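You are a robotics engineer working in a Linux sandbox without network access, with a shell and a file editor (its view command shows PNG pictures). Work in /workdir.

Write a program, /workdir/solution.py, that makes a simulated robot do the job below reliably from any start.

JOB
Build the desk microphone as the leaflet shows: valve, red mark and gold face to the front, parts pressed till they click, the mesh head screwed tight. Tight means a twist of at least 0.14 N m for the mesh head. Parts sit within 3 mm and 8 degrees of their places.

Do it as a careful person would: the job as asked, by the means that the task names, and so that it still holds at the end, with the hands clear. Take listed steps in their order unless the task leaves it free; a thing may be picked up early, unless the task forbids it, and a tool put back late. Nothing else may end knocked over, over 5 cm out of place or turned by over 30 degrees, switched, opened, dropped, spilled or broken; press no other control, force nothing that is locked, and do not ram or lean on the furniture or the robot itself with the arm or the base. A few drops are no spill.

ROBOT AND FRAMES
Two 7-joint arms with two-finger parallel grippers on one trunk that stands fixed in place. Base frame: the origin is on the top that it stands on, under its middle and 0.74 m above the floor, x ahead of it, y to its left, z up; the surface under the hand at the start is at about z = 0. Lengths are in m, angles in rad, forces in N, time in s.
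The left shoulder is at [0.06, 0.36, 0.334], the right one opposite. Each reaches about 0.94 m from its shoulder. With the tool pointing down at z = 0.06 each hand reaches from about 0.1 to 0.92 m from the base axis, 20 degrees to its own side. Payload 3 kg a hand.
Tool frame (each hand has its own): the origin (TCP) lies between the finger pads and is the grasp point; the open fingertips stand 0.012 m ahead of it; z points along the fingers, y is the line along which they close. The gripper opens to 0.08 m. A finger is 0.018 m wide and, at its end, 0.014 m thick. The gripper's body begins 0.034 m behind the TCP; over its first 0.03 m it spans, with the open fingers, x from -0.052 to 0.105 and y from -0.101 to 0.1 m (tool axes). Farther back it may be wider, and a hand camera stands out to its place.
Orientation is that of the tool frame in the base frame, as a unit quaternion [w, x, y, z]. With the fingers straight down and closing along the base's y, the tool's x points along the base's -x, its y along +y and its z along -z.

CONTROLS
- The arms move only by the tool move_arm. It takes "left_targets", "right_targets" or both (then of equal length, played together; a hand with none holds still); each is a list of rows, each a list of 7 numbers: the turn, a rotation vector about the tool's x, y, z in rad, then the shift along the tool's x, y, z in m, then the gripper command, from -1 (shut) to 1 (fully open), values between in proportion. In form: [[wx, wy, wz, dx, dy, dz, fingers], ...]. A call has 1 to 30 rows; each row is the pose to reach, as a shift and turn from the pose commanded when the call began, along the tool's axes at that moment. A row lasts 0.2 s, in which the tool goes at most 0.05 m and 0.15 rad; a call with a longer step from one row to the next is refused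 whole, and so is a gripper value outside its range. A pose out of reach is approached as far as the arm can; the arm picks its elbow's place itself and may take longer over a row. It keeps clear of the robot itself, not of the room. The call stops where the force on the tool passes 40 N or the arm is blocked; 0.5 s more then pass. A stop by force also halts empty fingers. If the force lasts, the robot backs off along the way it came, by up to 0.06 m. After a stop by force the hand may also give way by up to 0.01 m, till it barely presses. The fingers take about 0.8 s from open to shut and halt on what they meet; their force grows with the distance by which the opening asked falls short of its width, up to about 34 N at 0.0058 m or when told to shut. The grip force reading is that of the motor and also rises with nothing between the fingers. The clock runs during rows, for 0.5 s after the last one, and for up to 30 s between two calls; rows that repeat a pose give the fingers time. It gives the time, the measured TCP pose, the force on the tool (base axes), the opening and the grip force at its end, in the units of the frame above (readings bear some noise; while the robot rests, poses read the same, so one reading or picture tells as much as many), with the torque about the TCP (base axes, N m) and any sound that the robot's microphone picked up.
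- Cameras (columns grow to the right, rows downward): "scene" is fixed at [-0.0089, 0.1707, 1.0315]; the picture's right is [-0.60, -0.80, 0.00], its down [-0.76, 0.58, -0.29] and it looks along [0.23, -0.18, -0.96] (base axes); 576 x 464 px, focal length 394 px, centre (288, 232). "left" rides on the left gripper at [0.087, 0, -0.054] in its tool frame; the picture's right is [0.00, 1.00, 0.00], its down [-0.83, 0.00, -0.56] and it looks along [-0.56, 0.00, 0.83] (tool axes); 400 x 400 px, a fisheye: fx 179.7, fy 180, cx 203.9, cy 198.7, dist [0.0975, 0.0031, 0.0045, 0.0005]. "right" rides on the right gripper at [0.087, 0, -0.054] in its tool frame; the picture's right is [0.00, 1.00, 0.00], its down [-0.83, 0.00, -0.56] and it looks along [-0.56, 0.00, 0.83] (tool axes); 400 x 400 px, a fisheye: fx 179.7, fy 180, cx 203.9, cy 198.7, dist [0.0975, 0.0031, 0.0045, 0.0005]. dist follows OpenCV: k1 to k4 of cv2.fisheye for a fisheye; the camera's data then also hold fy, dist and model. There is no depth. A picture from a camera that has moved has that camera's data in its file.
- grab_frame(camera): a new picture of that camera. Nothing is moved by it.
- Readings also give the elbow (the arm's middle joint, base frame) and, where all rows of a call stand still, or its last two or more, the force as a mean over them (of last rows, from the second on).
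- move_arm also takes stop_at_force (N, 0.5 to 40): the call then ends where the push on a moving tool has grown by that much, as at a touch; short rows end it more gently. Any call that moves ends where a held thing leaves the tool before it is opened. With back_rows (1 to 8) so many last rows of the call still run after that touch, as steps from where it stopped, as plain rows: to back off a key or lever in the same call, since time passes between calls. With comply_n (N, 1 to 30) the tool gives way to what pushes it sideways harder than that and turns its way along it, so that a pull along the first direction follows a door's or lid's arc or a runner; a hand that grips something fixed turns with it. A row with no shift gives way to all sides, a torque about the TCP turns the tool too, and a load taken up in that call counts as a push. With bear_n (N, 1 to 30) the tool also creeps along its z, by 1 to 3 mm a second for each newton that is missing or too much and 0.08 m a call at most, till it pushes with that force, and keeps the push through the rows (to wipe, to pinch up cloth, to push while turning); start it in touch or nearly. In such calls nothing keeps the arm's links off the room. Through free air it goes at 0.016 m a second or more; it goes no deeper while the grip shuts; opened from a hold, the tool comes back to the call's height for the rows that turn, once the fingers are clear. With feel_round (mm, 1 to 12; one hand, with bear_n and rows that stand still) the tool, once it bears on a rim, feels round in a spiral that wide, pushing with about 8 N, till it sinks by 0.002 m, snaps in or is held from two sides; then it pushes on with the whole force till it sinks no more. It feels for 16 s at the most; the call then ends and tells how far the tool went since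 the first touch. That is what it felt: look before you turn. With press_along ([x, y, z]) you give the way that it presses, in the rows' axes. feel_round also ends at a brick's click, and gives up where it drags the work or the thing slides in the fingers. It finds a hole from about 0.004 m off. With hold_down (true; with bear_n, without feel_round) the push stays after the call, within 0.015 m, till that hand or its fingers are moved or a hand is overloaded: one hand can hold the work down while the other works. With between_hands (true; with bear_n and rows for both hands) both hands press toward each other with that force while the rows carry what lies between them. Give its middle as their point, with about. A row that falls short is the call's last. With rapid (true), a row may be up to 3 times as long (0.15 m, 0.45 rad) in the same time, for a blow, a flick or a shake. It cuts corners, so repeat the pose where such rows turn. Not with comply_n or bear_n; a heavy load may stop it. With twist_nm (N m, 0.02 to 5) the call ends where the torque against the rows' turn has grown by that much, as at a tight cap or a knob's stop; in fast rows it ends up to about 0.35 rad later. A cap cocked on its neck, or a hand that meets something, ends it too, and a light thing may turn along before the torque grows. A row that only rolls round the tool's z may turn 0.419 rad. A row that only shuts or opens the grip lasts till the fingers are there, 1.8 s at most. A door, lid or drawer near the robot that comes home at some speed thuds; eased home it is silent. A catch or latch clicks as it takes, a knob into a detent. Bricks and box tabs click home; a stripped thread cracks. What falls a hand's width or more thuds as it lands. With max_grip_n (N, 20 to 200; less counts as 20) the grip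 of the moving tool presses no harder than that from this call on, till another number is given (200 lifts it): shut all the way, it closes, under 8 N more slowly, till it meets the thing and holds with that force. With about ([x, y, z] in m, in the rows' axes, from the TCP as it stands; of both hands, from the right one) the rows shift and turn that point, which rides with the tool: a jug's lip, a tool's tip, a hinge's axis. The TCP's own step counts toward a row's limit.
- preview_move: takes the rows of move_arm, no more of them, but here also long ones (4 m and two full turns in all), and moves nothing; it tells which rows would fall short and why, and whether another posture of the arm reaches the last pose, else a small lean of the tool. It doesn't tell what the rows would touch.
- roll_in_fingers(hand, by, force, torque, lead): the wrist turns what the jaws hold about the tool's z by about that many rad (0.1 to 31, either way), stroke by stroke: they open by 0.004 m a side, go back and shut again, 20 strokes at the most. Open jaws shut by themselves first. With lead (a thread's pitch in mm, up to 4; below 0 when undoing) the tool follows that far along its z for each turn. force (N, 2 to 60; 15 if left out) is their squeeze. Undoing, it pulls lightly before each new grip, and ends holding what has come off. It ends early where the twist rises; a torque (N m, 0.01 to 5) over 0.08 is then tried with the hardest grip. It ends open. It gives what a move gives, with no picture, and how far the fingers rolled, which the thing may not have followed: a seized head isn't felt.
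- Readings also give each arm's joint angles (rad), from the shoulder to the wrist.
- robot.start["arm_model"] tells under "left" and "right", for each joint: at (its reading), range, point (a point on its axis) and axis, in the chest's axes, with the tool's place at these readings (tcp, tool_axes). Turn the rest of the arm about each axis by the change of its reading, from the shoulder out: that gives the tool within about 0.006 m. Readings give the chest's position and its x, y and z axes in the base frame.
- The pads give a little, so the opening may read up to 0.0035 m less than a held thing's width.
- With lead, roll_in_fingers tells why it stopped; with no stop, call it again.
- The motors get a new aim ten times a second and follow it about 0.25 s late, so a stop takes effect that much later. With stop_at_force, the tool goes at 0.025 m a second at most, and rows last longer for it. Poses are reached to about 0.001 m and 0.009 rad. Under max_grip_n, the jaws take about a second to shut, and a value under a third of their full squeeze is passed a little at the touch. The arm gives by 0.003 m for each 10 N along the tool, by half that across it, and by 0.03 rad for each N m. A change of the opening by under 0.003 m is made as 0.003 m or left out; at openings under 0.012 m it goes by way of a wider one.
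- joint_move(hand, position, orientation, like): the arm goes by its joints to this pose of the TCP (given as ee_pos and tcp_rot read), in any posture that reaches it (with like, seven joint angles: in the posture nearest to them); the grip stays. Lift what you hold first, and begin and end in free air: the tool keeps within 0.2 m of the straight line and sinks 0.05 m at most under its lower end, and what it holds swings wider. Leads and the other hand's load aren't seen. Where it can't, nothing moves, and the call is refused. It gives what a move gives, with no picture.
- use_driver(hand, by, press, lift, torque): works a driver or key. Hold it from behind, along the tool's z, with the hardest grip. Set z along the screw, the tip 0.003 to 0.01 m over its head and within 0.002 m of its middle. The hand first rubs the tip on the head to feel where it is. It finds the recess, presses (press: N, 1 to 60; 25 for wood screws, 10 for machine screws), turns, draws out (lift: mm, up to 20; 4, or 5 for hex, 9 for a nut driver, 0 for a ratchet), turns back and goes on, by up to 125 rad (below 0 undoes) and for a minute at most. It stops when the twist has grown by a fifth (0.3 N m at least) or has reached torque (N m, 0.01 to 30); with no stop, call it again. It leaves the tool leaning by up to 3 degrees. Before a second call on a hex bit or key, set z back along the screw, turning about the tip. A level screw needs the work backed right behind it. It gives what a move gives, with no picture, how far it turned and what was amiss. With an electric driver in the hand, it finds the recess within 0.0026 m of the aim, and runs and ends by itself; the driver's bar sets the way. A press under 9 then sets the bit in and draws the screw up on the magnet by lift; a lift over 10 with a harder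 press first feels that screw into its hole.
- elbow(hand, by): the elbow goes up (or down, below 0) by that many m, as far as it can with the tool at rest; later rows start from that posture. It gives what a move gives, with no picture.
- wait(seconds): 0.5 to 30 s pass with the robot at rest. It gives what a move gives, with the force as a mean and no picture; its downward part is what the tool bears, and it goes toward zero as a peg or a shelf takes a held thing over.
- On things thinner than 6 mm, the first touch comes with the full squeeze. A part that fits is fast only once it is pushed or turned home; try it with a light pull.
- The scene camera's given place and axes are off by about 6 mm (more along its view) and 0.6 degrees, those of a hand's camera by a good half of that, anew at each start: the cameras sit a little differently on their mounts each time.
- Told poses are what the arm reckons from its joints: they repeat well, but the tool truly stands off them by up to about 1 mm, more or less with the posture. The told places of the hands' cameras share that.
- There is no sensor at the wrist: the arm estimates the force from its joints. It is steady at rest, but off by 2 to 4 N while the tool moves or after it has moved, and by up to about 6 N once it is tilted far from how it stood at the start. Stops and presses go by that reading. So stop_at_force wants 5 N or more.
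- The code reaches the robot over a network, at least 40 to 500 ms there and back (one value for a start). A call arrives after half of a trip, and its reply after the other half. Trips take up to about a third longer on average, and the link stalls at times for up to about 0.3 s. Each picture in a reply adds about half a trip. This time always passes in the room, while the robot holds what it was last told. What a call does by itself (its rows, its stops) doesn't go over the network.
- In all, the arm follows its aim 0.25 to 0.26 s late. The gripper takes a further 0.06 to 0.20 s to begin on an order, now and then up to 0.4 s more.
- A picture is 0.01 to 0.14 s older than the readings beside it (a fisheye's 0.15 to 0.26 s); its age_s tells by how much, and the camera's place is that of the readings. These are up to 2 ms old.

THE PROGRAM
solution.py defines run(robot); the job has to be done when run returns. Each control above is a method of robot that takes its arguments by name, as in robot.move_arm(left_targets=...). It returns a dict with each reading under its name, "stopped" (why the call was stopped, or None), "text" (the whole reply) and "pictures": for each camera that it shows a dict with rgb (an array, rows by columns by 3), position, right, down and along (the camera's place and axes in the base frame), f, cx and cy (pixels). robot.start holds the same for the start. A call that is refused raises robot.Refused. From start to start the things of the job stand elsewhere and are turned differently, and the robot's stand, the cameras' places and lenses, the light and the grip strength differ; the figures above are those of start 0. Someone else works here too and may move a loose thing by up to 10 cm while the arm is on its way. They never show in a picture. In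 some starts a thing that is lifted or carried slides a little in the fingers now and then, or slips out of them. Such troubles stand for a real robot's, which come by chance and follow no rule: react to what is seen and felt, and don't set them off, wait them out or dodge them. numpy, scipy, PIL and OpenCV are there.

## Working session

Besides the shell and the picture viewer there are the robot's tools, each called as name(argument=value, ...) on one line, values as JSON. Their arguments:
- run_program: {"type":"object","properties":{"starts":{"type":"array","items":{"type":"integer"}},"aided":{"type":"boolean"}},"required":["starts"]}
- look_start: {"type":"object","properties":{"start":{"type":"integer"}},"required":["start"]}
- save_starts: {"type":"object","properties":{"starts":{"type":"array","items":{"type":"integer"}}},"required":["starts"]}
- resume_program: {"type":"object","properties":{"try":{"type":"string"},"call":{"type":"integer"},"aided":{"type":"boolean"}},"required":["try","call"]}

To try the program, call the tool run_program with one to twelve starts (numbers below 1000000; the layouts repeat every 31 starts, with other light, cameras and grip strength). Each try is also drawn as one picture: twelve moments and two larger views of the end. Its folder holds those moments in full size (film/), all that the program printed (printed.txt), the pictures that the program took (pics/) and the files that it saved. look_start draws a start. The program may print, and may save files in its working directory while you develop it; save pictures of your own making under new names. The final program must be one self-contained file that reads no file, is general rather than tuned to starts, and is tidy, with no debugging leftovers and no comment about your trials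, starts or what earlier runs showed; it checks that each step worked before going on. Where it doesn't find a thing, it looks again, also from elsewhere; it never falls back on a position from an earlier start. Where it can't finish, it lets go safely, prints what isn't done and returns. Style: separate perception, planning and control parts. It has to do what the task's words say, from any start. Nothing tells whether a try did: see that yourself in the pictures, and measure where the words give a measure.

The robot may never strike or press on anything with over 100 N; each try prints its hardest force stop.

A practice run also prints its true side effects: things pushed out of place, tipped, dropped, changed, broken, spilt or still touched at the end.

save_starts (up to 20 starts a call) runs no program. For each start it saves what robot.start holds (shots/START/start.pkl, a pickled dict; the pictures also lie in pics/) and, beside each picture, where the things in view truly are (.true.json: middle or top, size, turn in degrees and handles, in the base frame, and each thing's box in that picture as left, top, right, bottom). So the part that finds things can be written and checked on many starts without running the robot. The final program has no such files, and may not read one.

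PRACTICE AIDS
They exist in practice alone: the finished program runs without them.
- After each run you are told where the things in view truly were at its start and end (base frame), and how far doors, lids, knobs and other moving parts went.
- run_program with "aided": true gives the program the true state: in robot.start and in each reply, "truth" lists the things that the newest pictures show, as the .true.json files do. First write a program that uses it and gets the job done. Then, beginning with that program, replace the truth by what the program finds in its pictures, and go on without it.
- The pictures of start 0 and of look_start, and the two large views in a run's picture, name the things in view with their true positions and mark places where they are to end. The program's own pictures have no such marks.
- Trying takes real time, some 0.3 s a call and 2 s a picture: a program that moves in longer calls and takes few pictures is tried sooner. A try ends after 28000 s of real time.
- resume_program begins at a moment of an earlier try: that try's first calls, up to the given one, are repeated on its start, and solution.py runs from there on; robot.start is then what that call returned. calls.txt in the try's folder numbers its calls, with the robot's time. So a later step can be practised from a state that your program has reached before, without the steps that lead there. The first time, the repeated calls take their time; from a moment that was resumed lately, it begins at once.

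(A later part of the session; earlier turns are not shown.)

```bash
cd /workdir; cat src/0_head.py src/2_kit.py src/5_control.py
```

```text
"""Builds the desk microphone of the leaflet with a two-armed robot.

The file has six parts:
  geometry    poses and simple solids
  the kit     shape, grip and seat of every part, in the leaflet's order
  perception  finds the parts in pictures and fits their shapes to the edges seen
  planning    arm postures, clearances, grips and routes
  control     the robot's calls, as moves of one hand
  the job     fetch, align, press and check, part by part

Lengths are in metres, except in the tables of solids, which are in millimetres.
A thing's own frame has its origin in the middle of its underside, x to its back and z up.
"""
import copy
import itertools
import math
from contextlib import suppress
from dataclasses import dataclass, field, replace
from functools import cached_property, partial

import cv2
import numpy as np
from scipy.spatial.transform import Rotation

MM = 1e-3
UP = np.array([0.0, 0.0, 1.0])
HANDS = ("left", "right")
# ======================================================================================
# The kit
# ======================================================================================

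FACING = pose(turn=(0, math.pi / 2, 0))  # for solids whose axis runs from front to back
ANY_SIDE = tuple(range(0, 360, 15))
BY_FACES = (90, 270)


@dataclass(frozen=True, eq=False)
class Thing:
    name: str
    solids: list                 # the first one gives its plan
    colour: tuple = ()           # light, warmth and greenness against the bench, each with its spread
    levels: tuple = (0,)         # heights at which that colour fills its plan (mm)
    keyed: bool = False          # whether its turn about z matters
    yaws: tuple = (0,)           # the turns in which its plan is looked for (degrees)
    turn_step: int = 360         # its plan looks the same after every such turn (degrees)

    def at(self, place):
        return Body(self.solids, place)


@dataclass(frozen=True)
class Hold:
    point: tuple                 # where the fingers hold a part (mm)
    width: float                 # its width there (mm)
    headings: tuple = ANY_SIDE   # from where the hand may come (degrees)

    @property
    def flat(self):
        """Whether the fingers meet flat faces, and so turn the part into line."""
        return len(self.headings) == 2


@dataclass(frozen=True, eq=False)
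class Part(Thing):
    hold: Hold = None
    spare_holds: tuple = ()      # holds that only serve to fetch it out of a tight corner
    seat: tuple = (0, 0, 0)      # its place when home, in the foot's frame (mm)
    entry: float = 0             # how far above the seat it meets what takes it (mm)
    base: Thing = None           # the part that takes it, if that is not the foot
    clicks: bool = True          # whether a latch takes it when it is home
    slot: tuple = ()             # its place in the rack's frame (mm), if it stands there
    lean: float = 0              # how far it leans back in that slot (rad)


BENCH_COLOUR = ((0.03, 0.2), (-0.01, 0.06), (0, 0.012))

FOOT = Thing(
    "foot",
    [Block(0, 0, 0, 28, 124.5, 151.7, bevel=4, show="to"), Round(38, 54, 27, 28.2, 16, show="t"),
     Round(38, 54, 28, 35, 6, show="sb"), Round(12, 0, 28, 38, 10.4, show="ts"), Block(12, 0, 38, 50, 10, 10),
     Block(-47, 0, 28, 44, 16, 16, show="t"), Round(-40, 54, 28, 44, 2.5), Round(-40, -54, 28, 44, 2.5)],
    colour=((-0.38, 0.3), (-0.57, 0.08), (-0.01, 0.015)), levels=(28,), keyed=True,
    yaws=tuple(range(-90, 90, 6)), turn_step=180)
LEAFLET = Thing(
    "leaflet",
    [Block(-82, 0, -1, 0, 29, 420), Block(70, 0, 0, 265, 50, 420),
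     Block(1, 0, 0, 300, 2, 420, show="tbso", frame=pose((-96.5 * MM, 0, 0), (0, math.radians(28), 0)))],
    colour=((0.25, 0.25), (-0.32, 0.06), (-0.02, 0.015)), keyed=True, yaws=tuple(range(-45, 46, 3)))
RACK = Thing("rack", [Block(0, 0, 0, 20, 48, 260, bevel=1, show="to")], keyed=True)

RING = Part(
    "damper ring",
    [Round(0, 0, 0, 9.7, 25.1, hole=11.6, show="tbsh")],
    colour=((-0.1, 0.35), (0.74, 0.25), (0.02, 0.04)), levels=(9,),
    hold=Hold((0, 0, 14), 50), seat=(12, 0, 28), entry=22, clicks=False)
CAN = Part(
    "transformer can",
    [Round(0, 0, 0, 31, 15), Round(0, 0, 31, 32, 14.1, show="t"), Round(0, 0, 12, 24, 15.15, show="tbs")],
    colour=((-0.1, 0.55), (-0.36, 0.12), (-0.025, 0.03)), levels=(31,),
    hold=Hold((0, 0, 24), 30), seat=(38, 54, 28.5), entry=8)
FRAME = Part(
    "frame",
    [Round(0, 0, 0, 18.5, 26.9, show="tbso"), Round(0, 0, 18, 22.7, 24.3, show="to"),
     Round(-12, 0, 22, 29.4, 9.9, hole=4.8, show="th"),
     Block(6, 19.5, 24, 82, 8, 5.5, show="so"), Block(6, -19.5, 24, 82, 8, 5.5, show="so")],
    colour=((-0.1, 0.45), (-0.25, 0.1), (0.005, 0.02)), levels=(22,), keyed=True, turn_step=10,
    hold=Hold((6, 0, 68), 45, (0, 180)), spare_holds=tuple(Hold((6, y, 68), 8, BY_FACES) for y in (19.5, -19.5)),
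    seat=(12, 0, 38), entry=12)
BOARD = Part(
    "green board",
    [Block(0, 0, 0, 56.3, 1.6, 39.7, show="tso"), Block(3.5, 0, 15, 35, 5.5, 27)],
    colour=((-0.85, 0.35), (-0.2, 0.3), (0.5, 0.17)), levels=(40,), keyed=True,
    hold=Hold((0, 0, 50), 1.6, BY_FACES), seat=(18, 0, 61), entry=60, base=FRAME, clicks=False,
    slot=(0, 95, 8), lean=0.06)
VALVE = Part(
    "glass valve",
    [Round(0, 0, 14, 44, 9.5, bevel=8, show="tso"), Round(0, 0, 7.7, 14.4, 9.5, show="tbs"), Round(0, 0, 0, 8, 4.5)],
    colour=((-0.25, 0.35), (-0.23, 0.12), (-0.02, 0.015)), levels=(30,),
    hold=Hold((0, 0, 36), 19), seat=(0, 0, 61), entry=7, base=FRAME, slot=(0, 30, 15))
SLEEVE = Part(
    "body sleeve",
    [Round(0, 0, 0, 69.9, 27.15, hole=25.05, show="tbsh")],
    colour=((-0.2, 0.3), (-0.08, 0.07), (0.025, 0.015)), levels=(5, 65),
    hold=Hold((0, 0, 58), 54), seat=(12, 0, 56), entry=64, base=FRAME, clicks=False)
PLATE = Part(
    "head plate",
    [Round(0, 0, 6.4, 16.5, 26.7, show="tbso"), Round(0, 0, 0, 6, 24.5), Round(0, 0, 15, 21.2, 23.5, show="t"),
     Block(0, 0, 20, 21.3, 4, 9, show="t"), Block(-17.5, 0, 20, 21.3, 9, 6.5, show="t")],
    colour=((-0.85, 0.35), (-0.41, 0.09), (-0.05, 0.025)), levels=(17,), keyed=True,
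    hold=Hold((0, 0, 19), 54), spare_holds=(Hold((0, 0, 23), 54, tuple(range(0, 360, 5))),),
    seat=(12, 0, 120), entry=6, base=SLEEVE)
CAPSULE = Part(
    "gold capsule",
    [Round(-33.6, 0, -6.1, 5.9, 15.9, show="tbs", frame=FACING),
     Round(-33.6, 0, -6.15, -6.1, 12.1, show="b", frame=FACING),
     Block(0, 0, 8, 18, 9.4, 15.4, show="so"), Block(0, 0, 0, 8, 3.6, 8.6)],
    colour=((-0.2, 0.45), (0.4, 0.3), (0.14, 0.08)), levels=(34,), keyed=True,
    hold=Hold((0, 0, 38), 12, BY_FACES), seat=(12, 0, 133), entry=8, base=PLATE, slot=(0, -25, 12))
HEAD = Part(
    "mesh head",
    [Round(0, 0, 9, 62.5, 26.2, bevel=11, show="tso"), Round(0, 0, 0, 8.6, 27.1, show="tbs")],
    colour=((-0.3, 0.45), (-0.3, 0.15), (-0.035, 0.015)), levels=(15, 52),
    hold=Hold((0, 0, 45), 54), seat=(12, 0, 139.7), entry=44, base=PLATE, clicks=False)
KNOBS = [Part(
    f"{label} knob",
    [Round(0, 0, 0, 16.6, 11.1, bevel=1.3, show="tbso"), Round(0, 0, 16, 17, 7.8, show="t")],
    colour=((0.15, 0.35), (0, 0.25), (0.07, 0.06)), levels=(16,),
    hold=Hold((0, 0, 16), 22), seat=(-40, y, 30), entry=14) for label, y in (("left", 54), ("right", -54))]
SCREEN = Part(
    "pop screen",
    [Round(-137.8, 0, -2.8, 2.8, 34.7, show="tbso", frame=FACING), Block(0, 0, 76.5, 103, 10.5, 12.5, show="sbo"),
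     Block(0, 0, 15, 17.5, 12, 12.5, show="t"), Block(0, 0, 0, 76, 3.6, 3.8, show="so")],
    colour=((-1.25, 0.35), (-0.33, 0.12), (-0.04, 0.025)), levels=(138,), keyed=True,
    hold=Hold((0, 0, 160), 5.5, BY_FACES), seat=(-47, 0, 29), entry=15, slot=(0, -100, 5))

STEPS = [RING, CAN, FRAME, BOARD, VALVE, SLEEVE, PLATE, CAPSULE, HEAD, *KNOBS, SCREEN]
HEAD_LEAD = 1.5 * MM / (2 * math.pi)  # how far the head sinks for each radian
RED_MARKS = np.array([(-17.5, 0, 21.4), (-26.9, 0, 11.5)]) * MM  # on the plate's top and on its rim

# The walls and the other jobs on the bench, in the frame of the rack, which is screwed down.
ROOM = [Block(85, -455, 0, 1500, 1500, 200), Block(515, 305, 0, 1500, 200, 2000), Round(-60, 748, 0, 70, 68),
        Block(-15, 955, 0, 200, 400, 200), Block(285, 925, 0, 270, 300, 300)]

MAST = Body([Round(0, 0, 0, 85, 45), Round(-15, 0, 0, 1100, 22, frame=pose(turn=(0, -0.1, 0)))])
MAST_BRACKET = Body([Block(-15, 0, 87, 105, 170, 54)])
ARM_BASES = Body([solid for y in (360, -360) for solid in (Round(60, y, 0, 333, 70), Block(15, y, 0, 60, 190, 180))])
ARM_GUARDS = Body([Round(60, y, 0, 152, 106) for y in (360, -360)])  # the robot keeps its hands out of these
ROBOT_BODY = [MAST, MAST_BRACKET, ARM_BASES]
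CAMERA = pose((0.087, 0, -0.054)) @ pose(turn=(0, -math.radians(34), 0)) @ pose(turn=(0, 0, math.pi / 2))


def gripper_solids(gap):
    side = gap / 2 / MM
    return [Block(0, 0, -100, -34, 44, 204)] + [
        Block(0, sign * (side + out), z0, z1, depth, width) for sign in (1, -1)
        for out, z0, z1, depth, width in ((7, -8, 12, 18, 14), (15, -34, -6, 21, 24))]


def finger_pads(gap):
    """The dark pads as the hand's camera shows them; their rounded inner faces give no edges."""
    side = gap / 2 / MM
    return [solid for sign in (1, -1) for solid in (
        Block(0, sign * (side + 4.31), -4.53, 9.18, 18.8, 8.62, show="tbso"), Block(0, sign * side, -7, 13, 22, 1))]
# ======================================================================================
# Control
# ======================================================================================

REFUSED = "the robot refused the move"
FELL_SHORT = "the pose is out of reach"
GRIP_STIFFNESS = 34 / 0.0058  # N for each metre by which the opening asked falls short of the thing's width


class Trouble(Exception):
    """A step went wrong in a way that calls for a fresh look and another try."""


class Defect(Exception):
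    """The work is faulty in a way that another try would not mend."""


class Rig:
    """The robot and its latest readings."""

    def __init__(self, robot):
        self.robot, self.readings = robot, robot.start
        self.latched = 0  # latches heard to take, less those heard to come loose
        self.arms = {hand: Arm(self, hand) for hand in HANDS}

    def call(self, control, **arguments):
        self.readings = getattr(self.robot, control)(**arguments)
        self.listen(self.readings)
        return self.readings

    def listen(self, reply):
        sounds = str(reply.get("heard", ""))
        self.latched += sounds.count("snap") - sounds.count("pop")

    def picture(self, camera):
        self.call("wait", seconds=0.5)
        reply = self.robot.grab_frame(camera=camera)
        self.listen(reply)
        return reply["pictures"][camera]


class Arm:
    """One arm. aim is the tool pose last commanded, which the robot holds to within its friction."""

    def __init__(self, rig, hand):
        self.rig, self.hand = rig, hand
        self.aim, self.opening = self.tool, self.gap
        self.mount = np.eye(4)  # takes the camera's told pose to its true one
        self.load = None        # the held body, in the tool's frame
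        self.barred = []        # tool poses that the robot would not go to

    def reading(self, name):
        return self.rig.readings[f"{self.hand}_{name}"]

    @property
    def tool(self):
        w, x, y, z = self.reading("tcp_rot")
        return pose(self.reading("ee_pos"), Rotation.from_quat([x, y, z, w]).as_rotvec())

    @property
    def joints(self):
        return np.array(self.reading("joint angles"))

    @property
    def gap(self):
        return self.reading("finger_gap")

    def row(self, tool):
        change = inverse(self.aim) @ tool
        fingers = min(1.0, max(-1.0, self.opening / 0.04 - 1))
        return [*map(float, turn_of(change)), *map(float, change[:3, 3]), float(fingers)]

    def play(self, tools, **options):
        """Runs one call through tool poses on a straight line. Returns why it stopped, or None."""
        reply = self.rig.call("move_arm", **{f"{self.hand}_targets": [self.row(t) for t in tools]}, **options)
        stopped = reply["stopped"] or (FELL_SHORT if f"{self.hand} hand out of reach" in reply["text"] else None)
        if not stopped:
            self.aim = tools[-1]
        elif "on the row's line" in stopped:
            way = (tools[-1] - self.aim)[:3, 3]
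            self.aim = between(self.aim, tools[-1], (self.tool - self.aim)[:3, 3] @ way / (way @ way + 1e-12))
        else:
            self.aim = self.tool
        return stopped

    def move(self, goal, speed, **options):
        """Moves the tool straight to a pose. Returns why it stopped, or None."""
        shift, turn = length((goal - self.aim)[:3, 3]), length(turn_of(goal @ inverse(self.aim)))
        count = max(1, math.ceil(shift / (0.2 * speed)), math.ceil(turn / 0.06))
        tools = [between(self.aim, goal, k / count) for k in range(1, count + 1)]
        for first in range(0, count, 30):
            if stopped := self.play(tools[first:first + 30], **options):
                if stopped == FELL_SHORT:
                    self.barred.append(goal)
                return stopped
        return None

    def rise(self, height, speed=0.08, **options):
        return self.move(raised(self.aim, height), speed, **options)

    def settle(self, goal, speed=0.03):
        """Moves to a pose and makes up for what the tool then still stands off it."""
        stopped = self.move(goal, speed)
        error = (self.tool - goal)[:3, 3]
        if not stopped and length(error) > 0.5 * MM:
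            self.aim = pose(0.8 * error) @ goal
            stopped = self.move(goal, speed)
        return stopped

    def fingers(self, opening, rows=1, **options):
        self.opening = opening
        return self.play([self.aim] * rows, **options)

    def bear(self, force, rows=5, **options):
        """Presses straight down with a force, giving way sideways."""
        self.play([self.aim] * rows, bear_n=force, press_along=(-self.aim[2, :3]).tolist(), **options)
        self.aim = self.tool

    def swing(self, joints, tool=None):
        """Moves by the joints to a posture, or to a tool pose near it. Returns why it stopped, or None."""
        tool = arm_frames(self.hand, joints)[TOOL] if tool is None else tool
        x, y, z, w = Rotation.from_matrix(tool[:3, :3]).as_quat().tolist()
        try:
            reply = self.rig.call("joint_move", hand=self.hand, position=tool[:3, 3].tolist(),
                                  orientation=[w, x, y, z], like=np.asarray(joints).tolist())
        except self.rig.robot.Refused:
            note('refused', hand=self.hand, start=self.joints, goal=joints, other=self.rig.arms[other_hand(self.hand)].joints)  #DEV
            return REFUSED
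        self.aim = self.tool if reply["stopped"] else tool
        return reply["stopped"]

    def follow(self, path):
        """Moves through postures. Returns why it stopped, or None."""
        for goal in path:
            for leg in direct_legs(self.hand, self.joints, goal):
                stopped = self.swing(leg)
                if stopped == REFUSED:
                    steps = np.linspace(self.joints, leg, 5)[1:]
                    stopped = next(filter(None, map(self.swing, steps)), None)
                if stopped:
                    return stopped
        return None

    def look(self):
        """A fresh view from this hand's camera."""
        picture = self.rig.picture(self.hand)
        return View(picture, self.mount, [Body(gripper_solids(self.gap), self.tool), *ROBOT_BODY])
```

```bash
cd /workdir; cat src/3_perception.py
```

```text
# ======================================================================================
# Perception
# ======================================================================================

GRID_STEP = 3 * MM
BENCH_GRID = np.dstack(np.meshgrid(np.arange(0, 0.72, GRID_STEP), np.arange(-0.62, 0.46, GRID_STEP), [0], indexing="ij"))


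class View:
    """A picture and its camera. mount takes the camera's told pose to its true one."""

    def __init__(self, picture, mount=np.eye(4), blockers=()):
        axes = np.column_stack([picture["right"], picture["down"], picture["along"]])
        self.pose = pose(picture["position"], Rotation.from_matrix(axes).as_rotvec()) @ mount
        self.picture, self.mount, self.blockers = picture, mount, list(blockers)
        self.focal = np.array([picture["f"], picture.get("fy", picture["f"])])
        self.centre = np.array([picture["cx"], picture["cy"]])
        self.lens = np.array(picture["dist"]) if picture.get("model") == "fisheye" else None
        self.rgb = np.asarray(picture["rgb"], np.float32) / 255
        self.tones = cv2.GaussianBlur(np.sqrt(self.rgb + 0.01) * 255, (0, 0), 0.7)

    @property
    def eye(self):
        return self.pose[:3, 3]

    def behind(self, bodies):
        """The same view with more bodies in the way."""
        view = copy.copy(self)
        view.blockers = self.blockers + list(bodies)
        return view

    def remounted(self, correction):
        return View(self.picture, self.mount @ correction, self.blockers)

    @cached_property
    def colours(self):
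        """Light, warmth and greenness of each pixel, less those of the bench."""
        red, green, blue = cv2.split(np.log(cv2.GaussianBlur(self.rgb, (0, 0), 0.8) + 0.03))
        colours = cv2.merge([(red + green + blue) / 3, red - blue, green - (red + blue) / 2])
        pixels = self.project(BENCH_GRID[40:150:4, 80:320:4].reshape(-1, 3))
        bench = sample(colours, pixels[self.covers(pixels)][None])[0]
        return colours - np.median(bench[bench[:, 1] >= np.median(bench[:, 1])], 0)

    @cached_property
    def bench_weights(self):
        """How much the view counts at each point of the bench's grid."""
        coarse = BENCH_GRID[2::4, 2::4] + UP * 0.03
        seen = self.sees(coarse.reshape(-1, 3)).reshape(coarse.shape[:2])
        return cv2.resize(seen / length(coarse - self.eye) ** 2, BENCH_GRID.shape[1::-1])

    def likeness(self, colour):
        """For each pixel, the chance that it shows this colour rather than the bench or anything else."""
        def density(colour):
            mean, spread = np.array(colour, np.float32).T
            return np.exp(-0.5 * (((self.colours - mean) / spread) ** 2).sum(-1)) / spread.prod()
        own = density(colour)
        return own / (own + density(BENCH_COLOUR) + 10)

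    def project(self, points, camera=None):
        camera = self.pose if camera is None else camera
        local = (points - camera[:3, 3]) @ camera[:3, :3]
        if self.lens is None:
            return self.centre + self.focal * local[..., :2] / np.maximum(local[..., 2:], 1e-6)
        radius = length(local[..., :2]) + 1e-12
        angle = np.arctan2(radius, local[..., 2])
        bent = angle * (1 + np.polyval([*self.lens[::-1], 0], angle ** 2))
        return self.centre + self.focal * local[..., :2] * (bent / radius)[..., None]

    def covers(self, pixels):
        size = np.array(self.rgb.shape[1::-1])
        inside = ((pixels > 3) & (pixels < size - 4)).all(-1)
        return inside if self.lens is None else inside & (length(pixels - self.centre) < 205)

    def sees(self, points, own=()):
        """Which points are in the picture, clear of the blockers and not behind the bodies they lie on."""
        seen = self.covers(self.project(points))
        for body, grow in [(body, 1.5 * MM) for body in self.blockers] + [(body, -0.15 * MM) for body in own]:
            seen &= ~body.hides(points, self.eye, grow)
        return seen

    def outline(self, body, spacing=4):
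        """The body's visible edges, a point every few pixels: points and directions in its own frame."""
        eye = carried(inverse(body.pose), self.eye)
        edges = [solid.edges(eye, spacing * length(eye - solid.pose[:3, 3]) / self.focal[0])
                 for solid in body.solids if solid.show]
        points, directions = (np.vstack(column) for column in zip(*edges))
        seen = self.sees(carried(body.pose, points), [body])
        return points[seen], directions[seen]

    def normals(self, points, directions):
        along = unit(self.project(points + 0.1 * MM * directions) - self.project(points))
        return np.stack([-along[..., 1], along[..., 0]], -1)

    def nearest_edges(self, pixels, normals, reach):
        """The strongest edge within reach of each pixel along its normal, and a weight for it."""
        steps = np.arange(-reach - 1, reach + 1.01, 0.25)
        lines = pixels[:, None] + normals[:, None] * steps[:, None]
        aside = normals[:, None, ::-1] * (1, -1)
        tones = sum(sample(self.tones, lines + k * aside, cv2.INTER_CUBIC) for k in (-1, 0, 1)) / 3
        slope, steps = length(tones[:, 4:] - tones[:, :-4]), steps[3:-3]
        before, here, after = slope[:, :-2], slope[:, 1:-1], slope[:, 2:]
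        merit = np.where((here >= before) & (here > after), here * np.exp(-(steps / reach) ** 2), 0)
        best = np.arange(len(pixels)), merit.argmax(1)
        curvature = np.minimum(before[best] - 2 * here[best] + after[best], -1e-6)
        offset = steps[best[1]] + np.clip(0.125 * (before[best] - after[best]) / curvature, -0.25, 0.25)
        return pixels + normals * offset[:, None], np.clip((here[best] - 3) / 9, 0, 1) * (merit[best] > 0)


def sample(image, pixels, method=cv2.INTER_LINEAR):
    """The image's values at a two-dimensional array of pixels."""
    return cv2.remap(image, pixels.astype(np.float32), None, method, borderMode=cv2.BORDER_REPLICATE)


@dataclass
class Fit:
    pose: np.ndarray
    mount: np.ndarray   # further correction of the camera's pose
    support: float      # share of the visible edge points that the pictures bear out
    count: int          # number of visible edge points


def freedom(x=0.0, y=0.0, z=0.0, roll=0.0, pitch=0.0, yaw=0.0, axes=np.eye(4)):
    """How far a pose may well be off: one row for each way in which it may shift or turn."""
    rows = np.diag([x, y, z, roll, pitch, yaw]) @ np.kron(np.eye(2), axes[:3, :3].T)
    return rows[rows.any(1)]


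def fit(views, body, free, mount_free=freedom(), reaches=(4, 3, 2, 1.5, 1.5), marks=()):
    """Moves a body, and the camera on its mount, until the body's edges meet those in the views.

    marks are further pairs of a view and a body in it whose place is known.
    """
    amounts = np.zeros(len(free) + len(mount_free))

    def arranged(amounts):
        mount = amounts[len(free):] @ mount_free
        return nudged(body.pose, amounts[:len(free)] @ free), pose(mount[:3], mount[3:])

    def misfit(amounts):
        place, mount = arranged(amounts)
        return np.concatenate([
            ((view.project(carried(place if shape is body else shape.pose, points), view.pose @ mount) - found)
             * normals).sum(1) for view, shape, points, found, normals, _ in matches])

    for reach in reaches:
        (place, mount), matches = arranged(amounts), []
        for view, shape in [(view, body) for view in views] + list(marks):
            seen_as = view.pose @ inverse(view.pose @ mount) @ (place if shape is body else shape.pose)
            points, directions = view.outline(Body(shape.solids, seen_as))
            if len(points):
                outer = carried(seen_as, points)
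                normals = view.normals(outer, directions @ seen_as[:3, :3].T)
                found, weights = view.nearest_edges(view.project(outer), normals, reach)
                matches.append((view, shape, points, found, normals, weights))
        if not matches:
            return Fit(body.pose, np.eye(4), 0.0, 0)
        errors, weights = misfit(amounts), np.concatenate([match[-1] for match in matches])
        slopes = np.column_stack([(misfit(amounts + step) - errors) / 0.01 for step in 0.01 * np.eye(len(amounts))])
        change = np.zeros_like(amounts)
        for _ in range(8):
            trust = weights / (1 + ((errors + slopes @ change) / (0.3 * reach)) ** 2)
            change = -np.linalg.solve(slopes.T @ (slopes * trust[:, None]) + np.eye(len(amounts)),
                                      slopes.T @ (trust * errors) + amounts)
        amounts = amounts + change
    borne_out = (np.abs(misfit(amounts)) < 0.9) * np.minimum(2 * weights, 1)
    return Fit(*arranged(amounts), float(borne_out.sum() / (len(weights) + 5)), len(weights))


def fit_mount(views, foot, pads):
    """Fits the foot and the camera's mount together, to views from several sides and the finger pads in them."""
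    free, loose = freedom(4 * MM, 4 * MM, yaw=0.03), freedom(4 * MM, 4 * MM, 4 * MM, 0.007, 0.007, 0.007)
    mount = np.eye(4)
    for solids, reaches, known in ((FOOT.solids[:1], (12, 8, 6, 4, 3), []), (FOOT.solids, (3, 2, 1.5, 1.5), []),
                                   (FOOT.solids, (4, 3, 2, 1.5, 1.5), pads)):
        marks = [(View(view.picture, view.mount @ mount), body) for view, body in zip(views, known)]
        found = fit([view.remounted(mount) for view in views], Body(solids, foot), free, loose, reaches, marks)
        foot, mount = found.pose, mount @ found.mount
    return replace(found, mount=mount)


def colour_map(views, thing):
    """Over the bench's grid, how much the views show of a thing's colour at its levels."""
    total, weights = np.zeros(BENCH_GRID.shape[:2]), np.ones(BENCH_GRID.shape[:2])
    for view in views:
        likeness = view.likeness(thing.colour)
        for level in thing.levels:
            total += view.bench_weights * sample(likeness, view.project(BENCH_GRID + UP * level * MM))
            weights += view.bench_weights
    return total / weights


def plan_filter(thing, yaw):
    """A filter for colour maps: the mean over the thing's plan less that over a band around it."""
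    plan = thing.solids[0]
    count = int((length(plan.extent) + length(plan.pose[:2, 3])) / GRID_STEP) + 5
    steps = np.arange(-count, count + 1) * GRID_STEP
    points = np.dstack(np.meshgrid(steps, steps, [plan.pose[2, 3]], indexing="ij"))
    distance = Body([plan], standing(0, 0, yaw)).distance(points)
    inside, band = distance < 1 * MM, (distance > 3 * MM) & (distance < 12 * MM)
    return inside / inside.sum() - band / band.sum()


def colour_peaks(views, thing, others, count):
    """The likeliest places of a standing thing by its colour, clear of the other bodies: (score, pose)."""
    picture, yaws = colour_map(views, thing), np.radians(thing.yaws)
    scores = np.array([cv2.filter2D(picture, -1, plan_filter(thing, yaw)) for yaw in yaws])
    best = scores.max(0)
    rows, columns = np.nonzero((best == cv2.dilate(best, np.ones((7, 7)))) & (best > 0.05))
    peaks = sorted(((best[i, j], standing(*BENCH_GRID[i, j, :2], yaws[scores[:, i, j].argmax()]))
                    for i, j in zip(rows, columns)), key=lambda peak: -peak[0])
    room = 0.5 * thing.solids[0].extent[:2].min()
    return [(score, place) for score, place in peaks[:40]
            if all(body.distance(place[:3, 3] + UP * 8 * MM) > room for body in others)][:count]


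def nearest_views(views, body, count=4):
    middle = np.mean(body.bounds(), 0)
    seeing = [view for view in views if view.sees(middle[None])[0]] or views
    return sorted(seeing, key=lambda view: length(view.eye - middle))[:count]


def marked_turn(views, place):
    """The plate's pose turned to where its red marks show, or None if they do not."""
    yaws = np.radians(np.arange(0, 360, 2))
    marks = np.vstack([carried(place @ standing(0, 0, yaw), RED_MARKS) for yaw in yaws])
    total, seen = np.zeros(len(marks)), np.zeros(len(marks))
    for view in views:
        visible = view.sees(marks, [PLATE.at(place)])
        redness = sample(view.colours, view.project(marks)[None])[0] @ (0, 1, -2)
        total, seen = total + visible * np.maximum(redness, 0), seen + visible
    redness = (total / np.maximum(seen, 1)).reshape(len(yaws), -1).sum(1)
    log('   redness', float(redness.max()))  #DEV
    if redness.max() < 0.8:
        return None
    peak = yaws[np.convolve(np.tile(redness, 3), np.ones(9), "same")[len(yaws):-len(yaws)].argmax()]
    offsets = wrapped(yaws - peak)
    weights = np.maximum(redness - 0.4 * redness.max(), 0) * (np.abs(offsets) < 0.4)
    return place @ standing(0, 0, peak + weights @ offsets / (weights.sum() + 1e-9))


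def best_turn(views, thing, place):
    """The pose turned about its upright axis the way that suits the pictures best."""
    if thing is PLATE:
        return place if (turned := marked_turn(views, place)) is None else turned
    fits = [fit(views, thing.at(place @ standing(0, 0, yaw)), freedom(2 * MM, 2 * MM, yaw=0.1), reaches=(3, 2))
            for yaw in np.radians(np.arange(0, 360, thing.turn_step))]
    return max(fits, key=lambda found: found.support).pose


def settled(views, thing, place):
    """The fit of a thing that stands roughly at a place, turned any way."""
    views, free = nearest_views(views, thing.at(place)), freedom(5 * MM, 5 * MM, yaw=0.05 * thing.keyed)
    unturned = Body(thing.solids[:2] if thing is FRAME else thing.solids, place)
    place = fit(views, unturned, free, reaches=(8, 6, 4, 3)).pose
    return fit(views, thing.at(best_turn(views, thing, place)), free, reaches=(3, 2, 1.5))


def fit_held(view, load, tool):
    """The fit of a held body, in the tool's frame. It may have slid down the pads or turned between them."""
    solids = [solid.moved(load.pose) for solid in load.solids]
    best = fit([view], Body(solids, tool), freedom(1 * MM, 0.3 * MM, 0.7 * MM, 0.002, 0.008, 0.002, axes=tool))
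    loose = freedom(3 * MM, 0.3 * MM, 3 * MM, 0.002, 0.05, 0.002, axes=tool)
    slid = max((fit([view], Body(solids, raised(tool, -drop) @ pose(turn=(0, turn, 0))), loose)
                for drop in (0, 4 * MM, 8 * MM) for turn in (0, 0.1, -0.1)), key=lambda found: found.support)
    log('   held', inverse(tool) @ best.pose, best.support, best.count, 'slid', inverse(tool) @ slid.pose, slid.support)  #DEV
    if slid.support > best.support + 0.12:
        best = slid
    best.pose = inverse(tool) @ best.pose @ load.pose
    return best


def in_slot(part, rack):
    return rack @ pose(np.array(part.slot) * MM)


def search_rack(views, others):
    """Finds the rack by the green board in it. Returns the best fit of the two with the screen, or None."""
    solids = list(RACK.solids)
    for part in (BOARD, CAPSULE, SCREEN):
        solids += [solid.moved(in_slot(part, np.eye(4))) for solid in part.solids]
    places = [standing(*(place[:2, 3] - np.array(BOARD.slot[:2]) * MM))
              for _, place in colour_peaks(views, BOARD, others, 4)]
    fits = [fit(views, Body(solids, place), freedom(8 * MM, 8 * MM, yaw=0.003), reaches=(8, 6, 4, 3, 2))
            for place in places]
    return max(fits, key=lambda found: found.support, default=None)


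def search(views, thing, others):
    """Looks for a thing standing anywhere on the bench. Returns the best fit, or None."""
    peaks = colour_peaks(views, thing, others, 5)
    fits = [(settled(views, thing, place), score) for score, place in peaks if score > 0.45 * peaks[0][0]]
    for found, score in fits: found.colour = score  #DEV
    return max(fits, key=lambda pair: pair[0].support + 0.5 * pair[1])[0] if fits else None
```

```bash
cd /workdir; cat src/4_planning.py
```

```text
# ======================================================================================
# Planning
# ======================================================================================

# The right arm as (offset, rise, twist) for each joint; the left arm is its mirror image.
LINKS = ((0, 0.333, 0), (0, 0, -90), (0, 0.316, 90), (0.0825, 0, 90),
         (-0.0825, 0.384, -90), (0, 0, 90), (0.088, 0, 90))
JOINT_SIGNS = np.array([1, 1, 1, -1, 1, -1, 1])
JOINT_ZEROS = np.array([0, 0, 0, 0, 0, math.pi, math.pi / 4])
JOINT_RANGES = np.array([(-2.862, 2.862), (-1.728, 1.728), (-2.862, 2.862), (0.105, 3.037),
                         (-2.862, 2.862), (-0.576, 3.124), (-3.648, 2.077)])
JOINT_RESERVE = 0.1
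ARM_BASE = pose((0.06, -0.36, 0.001))
FLANGE_TO_TOOL = pose((0, 0, 0.207), (0, 0, 0.75 * math.pi))
MIRROR = np.diag([1.0, -1.0, 1.0, 1.0])
TOOL = 8  # index of the tool among an arm's frames

# Balls (x, y, z, radius) that fill each link, in its frame.
LINK_BALLS = (
    ((0, 0, 50, 72), (-80, 0, 40, 70), (0, 0, 100, 62)),
    ((0, -70, 0, 60), (0, -30, 0, 60), (0, -20, -60, 60), (0, 0, -120, 58), (0, 0, -170, 56)),
    ((0, 0, 30, 60), (0, 0, 70, 60), (0, -60, 20, 60), (0, -120, 0, 58), (0, -170, 0, 56)),
    ((0, 0, -60, 55), (0, 0, -100, 57), (40, 20, -30, 55), (82, 60, 0, 52), (82, 20, 0, 55)),
    ((0, 0, 20, 55), (0, 0, 60, 52), (-40, 30, 20, 55), (-82, 95, 0, 57), (-82, 60, 0, 55)),
    ((0, 40, 0, 50), (0, 80, 0, 50), (0, 0, -220, 57), (0, 40, -180, 45), (0, 70, -140, 35),
     (0, 85, -100, 33), (0, 90, -60, 35)),
    ((0, 0, 10, 50), (45, 0, 0, 45), (88, 35, 0, 47), (88, -10, 0, 47)),
    ((0, 0, 75, 46), (30, 30, 80, 25), (50, 50, 85, 20)),
)
GRIPPER_BALLS = (
    [(x, y, -46, 12) for x in (-9, 9) for y in range(-90, 91, 18)]
    + [(0, y, -76, 25) for y in (-77, -55, 55, 77)] + [(0, y, -80, 30) for y in (-26, 0, 26)]
    + [(-41, y, z, 12) for y in (-11, 11) for z in (-50, -68)]
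    + [(88, 0, -58, 20), (62, 0, -72, 8), (44, 0, -79, 8)]
)

REST_POSTURE = np.array([0.6, -0.35, -0.6, 1.55, 0.0, 1.7, 0.0])  # high above the bench
EASY_POSTURE = np.array([0.9, 0.0, 0.0, 2.3, 0.0, 0.8, 0.0])
POSTURE_WEIGHTS = np.array([0.5, 0.5, 0.7, 0.1, 0.7, 0.2, 0.15])
AMPLE = 0.02  # more slack than this is no better
FAR = 0.04


def other_hand(hand):
    return HANDS[1 - HANDS.index(hand)]


def link_pose(index, angle):
    offset, rise, twist = LINKS[index]
    ct, st = math.cos(math.radians(twist)), math.sin(math.radians(twist))
    c, s, one = np.cos(angle), np.sin(angle), np.ones_like(angle)
    rows = ((c, -s, 0 * one, offset * one), (s * ct, c * ct, -st * one, -rise * st * one),
            (s * st, c * st, ct * one, rise * ct * one), (0 * one, 0 * one, 0 * one, one))
    return np.stack([np.stack(row, -1) for row in rows], -2)


def arm_frames(hand, joints):
    """Poses of the base, the seven links and the tool, for one posture or many."""
    angles = np.asarray(joints) * JOINT_SIGNS + JOINT_ZEROS
    frames = [np.broadcast_to(ARM_BASE, angles.shape[:-1] + (4, 4))]
    for index in range(7):
        frames.append(frames[-1] @ link_pose(index, angles[..., index]))
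    frames = np.stack(frames + [frames[-1] @ FLANGE_TO_TOOL], -3)
    if hand == "left":
        frames = MIRROR @ frames
        frames[..., TOOL, :, :] = frames[..., TOOL, :, :] @ MIRROR
    return frames


def postures(hand, tool, step=0.12):
    """Postures that reach a tool pose, on four branches for each angle of the last joint.

    The order is the same for every pose; rows that are out of reach hold NaN.
    """
    tool = MIRROR @ tool @ MIRROR if hand == "left" else tool
    low, high = JOINT_RANGES[:, 0] + JOINT_RESERVE, JOINT_RANGES[:, 1] - JOINT_RESERVE
    q7 = np.arange(low[6] + 0.01, high[6], step) + JOINT_ZEROS[6]
    wrist = tool @ inverse(FLANGE_TO_TOOL) @ inverse(link_pose(6, q7))
    shoulder = ARM_BASE[:3, 3] + UP * LINKS[0][1]
    span = np.einsum("nji,nj->ni", wrist[:, :3, :3], shoulder - wrist[:, :3, 3])
    bend, upper, fore = LINKS[3][0], LINKS[2][1], LINKS[4][1]
    first, second = math.hypot(upper, bend), math.hypot(fore, bend)
    found = []
    with np.errstate(invalid="ignore"):
        q4 = (-math.atan2(bend, upper) - math.atan2(bend, fore)
              - np.arccos((length(span) ** 2 - first ** 2 - second ** 2) / (2 * first * second)))
        across = bend - bend * np.cos(q4) - upper * np.sin(q4)
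        along = bend * np.sin(q4) - upper * np.cos(q4) - fore
        roll = np.arcsin(span[:, 2] / across)
        for q5 in (roll, math.pi - roll):
            q6 = np.arctan2(along, across * np.cos(q5)) - np.arctan2(span[:, 1], span[:, 0])
            lower = link_pose(3, q4) @ link_pose(4, q5) @ link_pose(5, q6)
            turn = wrist[:, :3, :3] @ lower[:, :3, :3].transpose(0, 2, 1)
            for sign in (1, -1):
                q1 = np.arctan2(sign * turn[:, 1, 2], sign * turn[:, 0, 2])
                q3 = np.arctan2(sign * turn[:, 2, 1], -sign * turn[:, 2, 0])
                found.append(np.stack([q1, sign * np.arccos(turn[:, 2, 2]), q3, q4, q5, q6, q7], 1))
    middle = JOINT_RANGES.mean(1)
    joints = middle + wrapped((np.vstack(found) - JOINT_ZEROS) * JOINT_SIGNS - middle)
    joints[~((joints > low) & (joints < high)).all(1)] = np.nan
    return joints


def tool_balls(gap):
    """Balls (in metres) that fill the gripper, opened by gap."""
    side = gap / 2 / MM
    fingers = [(x, sign * (side + out), z, radius) for sign in (1, -1) for x, out, z, radius in
               ((-2, 7, 5, 7), (2, 7, 5, 7), (0, 8, -7, 9), (0, 14, -20, 11), (0, 14, -31, 12))]
    return np.array(GRIPPER_BALLS + fingers) * MM


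def filling_balls(body):
    """Balls that fill a body's solids roughly, in the axes that its pose is given in."""
    balls = []
    for solid in body.solids:
        half = solid.extent
        radius = max(min(half), 3 * MM)
        steps = [np.linspace(-1, 1, math.ceil(max(h - radius, 0) / radius * 1.5) + 1) * max(h - radius, 0)
                 for h in half]
        centres = np.stack(np.meshgrid(*steps), -1).reshape(-1, 3)
        centres = centres[solid.distance(carried(solid.pose, centres)) < -0.8 * min(min(half), radius)]
        balls.append(np.column_stack([carried(body.pose @ solid.pose, centres), np.full(len(centres), radius)]))
    return np.vstack(balls)


ARM_BALLS = np.array([ball for balls in LINK_BALLS for ball in balls]) * MM
BALL_LINKS = np.array([link for link, balls in enumerate(LINK_BALLS) for _ in balls])


def arm_centres(frames):
    local = np.column_stack([ARM_BALLS[:, :3], np.ones(len(ARM_BALLS))])
    return np.einsum("...kij,kj->...ki", frames[..., BALL_LINKS, :3, :], local)


def gap_between(centres, radii, other_centres, other_radii):
    """The least distance between two sets of balls, for each posture."""
    other_centres = np.broadcast_to(other_centres, centres.shape[:-2] + other_centres.shape[-2:])
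    square = ((centres ** 2).sum(-1)[..., None] + (other_centres ** 2).sum(-1)[..., None, :]
              - 2 * centres @ np.swapaxes(other_centres, -1, -2))
    return (np.sqrt(np.maximum(square, 0)) - radii[:, None] - other_radii).min((-1, -2))


class Space:
    """What one arm has to keep clear of. Slack is the distance left beyond the safety margins."""

    def __init__(self, hand, obstacles, other_joints, gap, load=None, barred=()):
        self.hand, self.obstacles = hand, obstacles
        self.barred = barred  # tool poses that the robot would not go to
        self.bounds = np.array([body.bounds() for body in obstacles])
        self.tool = tool_balls(gap)
        self.load = np.zeros((0, 4)) if load is None else filling_balls(load)
        frames = arm_frames(other_hand(hand), other_joints)
        other_tool = tool_balls(0.08)[::3]
        self.other_centres = np.vstack([arm_centres(frames), carried(frames[TOOL], other_tool[:, :3])])
        self.other_radii = np.concatenate([ARM_BALLS[:, 3], other_tool[:, 3] + 0.01])

    def distance(self, centres, radii):
        """The balls' least distance from the obstacles, for each posture; far ones are left out."""
        least = np.full(centres.shape[:-2], FAR)
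        low, high = (centres - radii[:, None]).min((0, 1)), (centres + radii[:, None]).max((0, 1))
        near = length(np.maximum(np.maximum(self.bounds[:, 0] - high, low - self.bounds[:, 1]), 0)) < FAR
        for index in np.flatnonzero(near):
            least = np.minimum(least, (self.obstacles[index].distance(centres) - radii).min(-1))
        return least

    def tool_slack(self, tools):
        """Slack of the gripper and its load alone, for tool poses."""
        balls = np.vstack([self.tool, self.load])
        centres = np.einsum("nij,kj->nki", tools[:, :3, :3], balls[:, :3]) + tools[:, None, :3, 3]
        radii, body, own = balls[:, 3], slice(len(GRIPPER_BALLS)), slice(len(self.tool))
        return np.min([self.distance(centres, radii) - 0.003,
                       (centres[:, body, 2] - radii[body]).min(-1) - 0.004,
                       (MAST.distance(centres) - radii).min(-1) - 0.004,
                       (MAST_BRACKET.distance(centres) - radii).min(-1) + 0.001,
                       (ARM_GUARDS.distance(centres[:, own]) - radii[own]).min(-1) - 0.002], 0)

    def bars(self, tool):
        return any(length((tool - barred)[:3, 3]) < 0.03 and length(turn_of(tool @ inverse(barred))) < 0.12
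                   for barred in self.barred)

    def arm_slack(self, joints):
        """Slack of the links against the room, and of the whole arm against the robot."""
        frames = arm_frames(self.hand, joints)
        centres, radii = arm_centres(frames), ARM_BALLS[:, 3]
        tools, balls = frames[:, TOOL], np.vstack([self.tool, self.load])
        gripper = np.einsum("nij,kj->nki", tools[:, :3, :3], balls[:, :3]) + tools[:, None, :3, 3]
        moving, outer, inner, fore = BALL_LINKS >= 3, BALL_LINKS >= 5, BALL_LINKS <= 2, BALL_LINKS == 5
        return np.min([
            self.distance(centres[:, moving], radii[moving]) - 0.015,
            (centres[:, moving, 2] - radii[moving]).min(-1) - 0.02,
            (MAST.distance(centres[:, moving]) - radii[moving]).min(-1) - 0.008,
            (MAST_BRACKET.distance(centres[:, moving]) - radii[moving]).min(-1) - 0.004,
            (ARM_GUARDS.distance(centres[:, outer]) - radii[outer]).min(-1) - 0.002,
            gap_between(centres[:, moving], radii[moving], self.other_centres, self.other_radii) - 0.012,
            gap_between(gripper, balls[:, 3], self.other_centres, self.other_radii) - 0.012,
            gap_between(centres[:, outer], radii[outer], centres[:, inner], radii[inner]) - 0.012,
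            gap_between(gripper, balls[:, 3], centres[:, inner], radii[inner]) - 0.012,
            gap_between(gripper, balls[:, 3], centres[:, fore], radii[fore]) - 0.002], 0)

    def slack(self, joints):
        joints = np.atleast_2d(joints)
        tools = arm_frames(self.hand, joints)[:, TOOL]
        slack = np.minimum(self.arm_slack(joints), self.tool_slack(tools))
        balls = np.vstack([self.tool, self.load])
        lowest = (tools[:, 2, :3] @ balls[:, :3].T + tools[:, 2, 3:] - balls[:, 3]).min(-1)
        return np.minimum(slack, lowest - 0.01)

    def stroke(self, tools, near=None):
        """The best posture to begin a straight move through tool poses: (cost, slack, posture)."""
        joints = np.stack([postures(self.hand, tool) for tool in tools])
        smooth = np.abs(np.diff(joints, axis=0)).max((0, 2), initial=0) < 0.5
        joints = joints[:, smooth & ~np.isnan(joints).any((0, 2))]
        if not joints.shape[1]:
            return math.inf, -math.inf, None
        slack = self.arm_slack(joints.reshape(-1, 7)).reshape(joints.shape[:2]).min(0)
        reserve = np.minimum(joints - JOINT_RANGES[:, 0], JOINT_RANGES[:, 1] - joints).min((0, 2))
        cost = (slack_cost(slack) + 0.25 * np.abs(joints[0] - EASY_POSTURE) @ POSTURE_WEIGHTS
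                + 2 * np.maximum(0.35 - reserve, 0))
        if near is not None:
            cost += 0.1 * np.abs(joints[0] - near).sum(1)
        best = cost.argmin()
        return cost[best], slack[best], joints[0, best]

    def passable(self, start, goal, least):
        count = max(2, math.ceil(np.abs(goal - start).max() / 0.03))
        line = start + np.linspace(0, 1, count + 1)[:, None] * (goal - start)
        from_ends = np.minimum(np.abs(line - start).max(1), np.abs(line - goal).max(1))
        return bool((self.slack(line) >= least + np.minimum(0.04 * from_ends, 0.008)).all())

    def route(self, start, goal):
        """Postures that lead from start to goal by straight joint moves, or None."""
        if self.slack(start)[0] < -0.006:
            return self.route_from_above(start, goal)
        least = min(0.0, *self.slack([start, goal])) - 0.001
        if self.passable(start, goal, least):
            return [goal]
        random = np.random.default_rng(0)
        trees = [[(start, None)], [(goal, None)]]
        low, high = JOINT_RANGES[:, 0] + JOINT_RESERVE, JOINT_RANGES[:, 1] - JOINT_RESERVE
        for attempt in range(400):
            grown, facing = trees[attempt % 2], trees[1 - attempt % 2]
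            if attempt < 16:
                root = grown[0][0]
                aim = self.nearest(raised(arm_frames(self.hand, root)[TOOL], 0.04 * (1 + attempt // 2)), root)
            else:
                aim = grown[random.integers(len(grown))][0] + random.normal(0, random.uniform(0.1, 0.6), 7)
            if aim is None or self.slack(aim := np.clip(aim, low, high))[0] < 0.005:
                continue
            parent = min(grown, key=lambda node: length(node[0] - aim))
            if not self.passable(parent[0], aim, least):
                continue
            grown.append((aim, parent))
            for partner in sorted(facing, key=lambda node: length(node[0] - aim))[:2]:
                if self.passable(aim, partner[0], least):
                    ends = (grown[-1], partner) if attempt % 2 == 0 else (partner, grown[-1])
                    return self.shortened(lineage(ends[0])[::-1] + lineage(ends[1]), least)[1:]
        return None

    def route_from_above(self, start, goal):
        """A route that first rises straight out of what may stand around the tool."""
        tool, rise = arm_frames(self.hand, start)[TOOL], [start]
        for height in np.arange(0.02, 0.25, 0.02):
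            if (posture := self.nearest(raised(tool, height), rise[-1])) is None:
                break
            rise.append(posture)
            if self.slack(posture)[0] >= 0:
                onward = self.route(posture, goal)
                return onward and rise[1:] + onward
        return None

    def nearest(self, tool, joints):
        """The posture nearest to joints that reaches a tool pose, or None."""
        options = postures(self.hand, tool, 0.04)
        options = options[~np.isnan(options).any(1)]
        return options[length(options - joints).argmin()] if len(options) else None

    def shortened(self, path, least):
        short = [0]
        while short[-1] < len(path) - 1:
            here = short[-1]
            short.append(next((k for k in range(len(path) - 1, here + 1, -1)
                               if self.passable(path[here], path[k], least)), here + 1))
        return [path[k] for k in short]


def lineage(node):
    return [node[0]] + (lineage(node[1]) if node[1] else [])


def slack_cost(slack):
    shortfall = np.maximum(AMPLE - slack, 0) / AMPLE
    return 2 * shortfall ** 2 + np.where(slack < 0, 10 * shortfall, 0)


def direct_legs(hand, start, goal):
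    """Splits a straight joint move into legs on which the tool stays near its own straight line."""
    share = np.linspace(0, 1, 13)[:, None]
    track = arm_frames(hand, start + share * (goal - start))[:, TOOL, :3, 3]
    bow = length(track - track[0] - share * (track[-1] - track[0])).max()
    sag = min(track[0, 2], track[-1, 2]) - track[:, 2].min()
    if bow < 0.12 and sag < 0.03:
        return [goal]
    middle = (start + goal) / 2
    return direct_legs(hand, start, middle) + direct_legs(hand, middle, goal)


def tool_pose(position, yaw, pitch=0.0):
    """Fingers down, the camera trailing the heading yaw; pitch swings the fingers toward that heading."""
    return pose(position, (0, 0, yaw)) @ pose(turn=(0, math.pi - pitch, 0))


def look_pose(target, distance, heading, tilt, ahead):
    """The tool pose from which the camera sees a target. Angles are in degrees.

    The line of sight has that heading and that tilt from straight down; it lies ahead of the fingers' direction.
    """
    heading, tilt, ahead = np.radians([heading, tilt, ahead])
    tool = tool_pose((0, 0, 0), heading, tilt - ahead)
    sight = tool_pose((0, 0, 0), heading, tilt)[:3, 2]
    return pose(target - distance * sight - carried(tool, CAMERA[:3, 3])) @ tool


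PITCHES = np.radians([0, 10, -10, 20, -20, 30, -30, -40, 40, -50, -55])
LOOK_HEIGHT = 0.105     # at this height the fingers pass over every loose part
HOVER = 0.025           # how far a carried part stays above what takes it
PARKING_SPOTS = [np.array([x, y]) for x in np.arange(0.18, 0.41, 0.02) for y in np.arange(-0.22, 0.25, 0.02)]


@dataclass
class Stroke:
    """A straight way down: from a posture at some height to the tool pose low."""
    low: np.ndarray
    height: float
    posture: np.ndarray = None
    cost: float = math.inf
    slack: float = -math.inf


def pick_opening(hold):
    return min(0.08, (hold.width + 16) * MM)


def release_opening(hold):
    return min(0.08, (hold.width + 10) * MM)


def grip_pose(hold, heading, pitch):
    """The tool in the part's frame. A leaning finger is drawn back, so that its tip stays where it was."""
    dip = max(12 * math.cos(pitch) + 9 * abs(math.sin(pitch)) - 12, 0)
    back = pose(np.array([-6 * math.sin(pitch), 0, dip]) * MM)
    return pose(np.array(hold.point) * MM, (0, 0, math.radians(heading))) @ back @ tool_pose((0, 0, 0), 0, pitch)


def best_stroke(space, low, height, near=None, least=-0.003):
    tools = np.array([raised(low, height * share) for share in (1, 0.66, 0.33, 0)])
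    tool_slack = space.tool_slack(tools).min()
    if tool_slack < least or space.bars(low):
        return Stroke(low, height)
    cost, arm_slack, posture = space.stroke(tools[[0, 3]] if height < 0.1 else tools, near)
    if arm_slack < least:
        return Stroke(low, height)
    return Stroke(low, height, posture, cost + float(slack_cost(tool_slack)), min(tool_slack, arm_slack))


def cheapest(options):
    return min(options, key=lambda option: option.cost)


@dataclass
class Transfer:
    """How a hand takes a part and where it sets it down."""
    hand: str = None
    hold: Hold = None
    take: Stroke = None
    target: np.ndarray = None
    cost: float = math.inf


def plan_transfer(part, hold, source, target, spaces):
    """The best way to take a part at source and set it at target. spaces has a pair of spaces for each hand."""
    best = Transfer()
    for pitch, (source_space, target_space) in itertools.product(PITCHES, spaces):
        if (lean_cost := 3 * pitch ** 2) >= best.cost:
            continue
        grips = [grip_pose(hold, heading, pitch) for heading in hold.headings]
        rise = max(0.05, LOOK_HEIGHT - (source @ grips[0])[2, 3])
        takes = [best_stroke(source_space, source @ grip, rise) for grip in grips]
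        if cheapest(takes).cost + lean_cost >= best.cost:
            continue
        sets = [best_stroke(target_space, target @ grip, part.entry * MM + HOVER) for grip in grips]
        for take, set_down in zip(takes, sets) if part.keyed else itertools.product(takes, sets):
            if take.cost + set_down.cost < best.cost:
                cost = take.cost + set_down.cost + lean_cost + 0.08 * np.abs(take.posture - set_down.posture).sum()
                best = cheapest([best, Transfer(source_space.hand, hold, take, target, cost)])
    return best


def plan_setting(part, held, target, space, near):
    """The best way down to target for a part that sits in the tool's frame at held."""
    yaws = [0] if part.keyed else np.radians(ANY_SIDE)
    return cheapest(best_stroke(space, target @ standing(0, 0, yaw) @ inverse(held), part.entry * MM + HOVER,
                                near, least=-0.005) for yaw in yaws)


def probe_offsets(part):
    """Where to try a part that meets a rim, in its own axes: the board only has little play along its width."""
    if part is BOARD:
        return [np.array([x, y]) * MM for x in (0, 1.5, -1.5) for y in (0, 0.8, -0.8, 1.6, -1.6, 2.4, -2.4)]
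    rings = [(radius, angle) for radius, step in ((0, 360), (1, 60), (2, 45)) for angle in range(0, 360, step)]
    return [carried(standing(0, 0, math.radians(angle)), np.array([radius * MM, 0, 0]))[:2] for radius, angle in rings]


def parking_spots(obstacles, count):
    """The places on the bench that have the most room around them."""
    points = np.column_stack([PARKING_SPOTS, np.full(len(PARKING_SPOTS), 0.01)])
    room = np.min([body.distance(points) for body in [*obstacles, MAST, ARM_GUARDS]], 0)
    spots = []
    for index in np.argsort(-room):
        if room[index] > 0.05 and all(length(points[index, :2] - spot) > 0.05 for spot in spots):
            spots.append(points[index, :2])
    return spots[:count]


@dataclass
class Sweep:
    """A posture with the tool upright, and how far the last joint may turn it back and forth from there."""
    hand: str = None
    stroke: Stroke = None
    back: float = 0.0
    forth: float = 0.0
    cost: float = math.inf


def spun(hand, joints, angle):
    """The posture with the tool turned about its z by the last joint alone."""
    return joints + np.eye(7)[6] * (angle if hand == "right" else -angle)


def plan_sweep(space, point, front, needed):
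    """The best posture for turning something at a point, with the camera near the heading front."""
    angles, best = np.arange(-16, 17) * 0.1, Sweep()
    for turn in np.radians(np.arange(-180, 180, 20)):
        stroke = best_stroke(space, tool_pose(point, front + turn), 0.045)
        if stroke.posture is None:
            continue
        joints = np.array([spun(space.hand, space.nearest(stroke.low, stroke.posture), angle) for angle in angles])
        within = (joints[:, 6] > JOINT_RANGES[6, 0] + JOINT_RESERVE) & (joints[:, 6] < JOINT_RANGES[6, 1] - JOINT_RESERVE)
        free = within & (space.slack(joints) > -0.001)
        back, forth = (0.1 * (np.argmin([*side, False]) - 1) for side in (free[16::-1], free[16:]))
        if min(back, forth) >= needed:
            cost = stroke.cost + 0.5 * abs(turn) - 0.3 * (back + forth)
            best = cheapest([best, Sweep(space.hand, stroke, back, forth, cost)])
    return best
```

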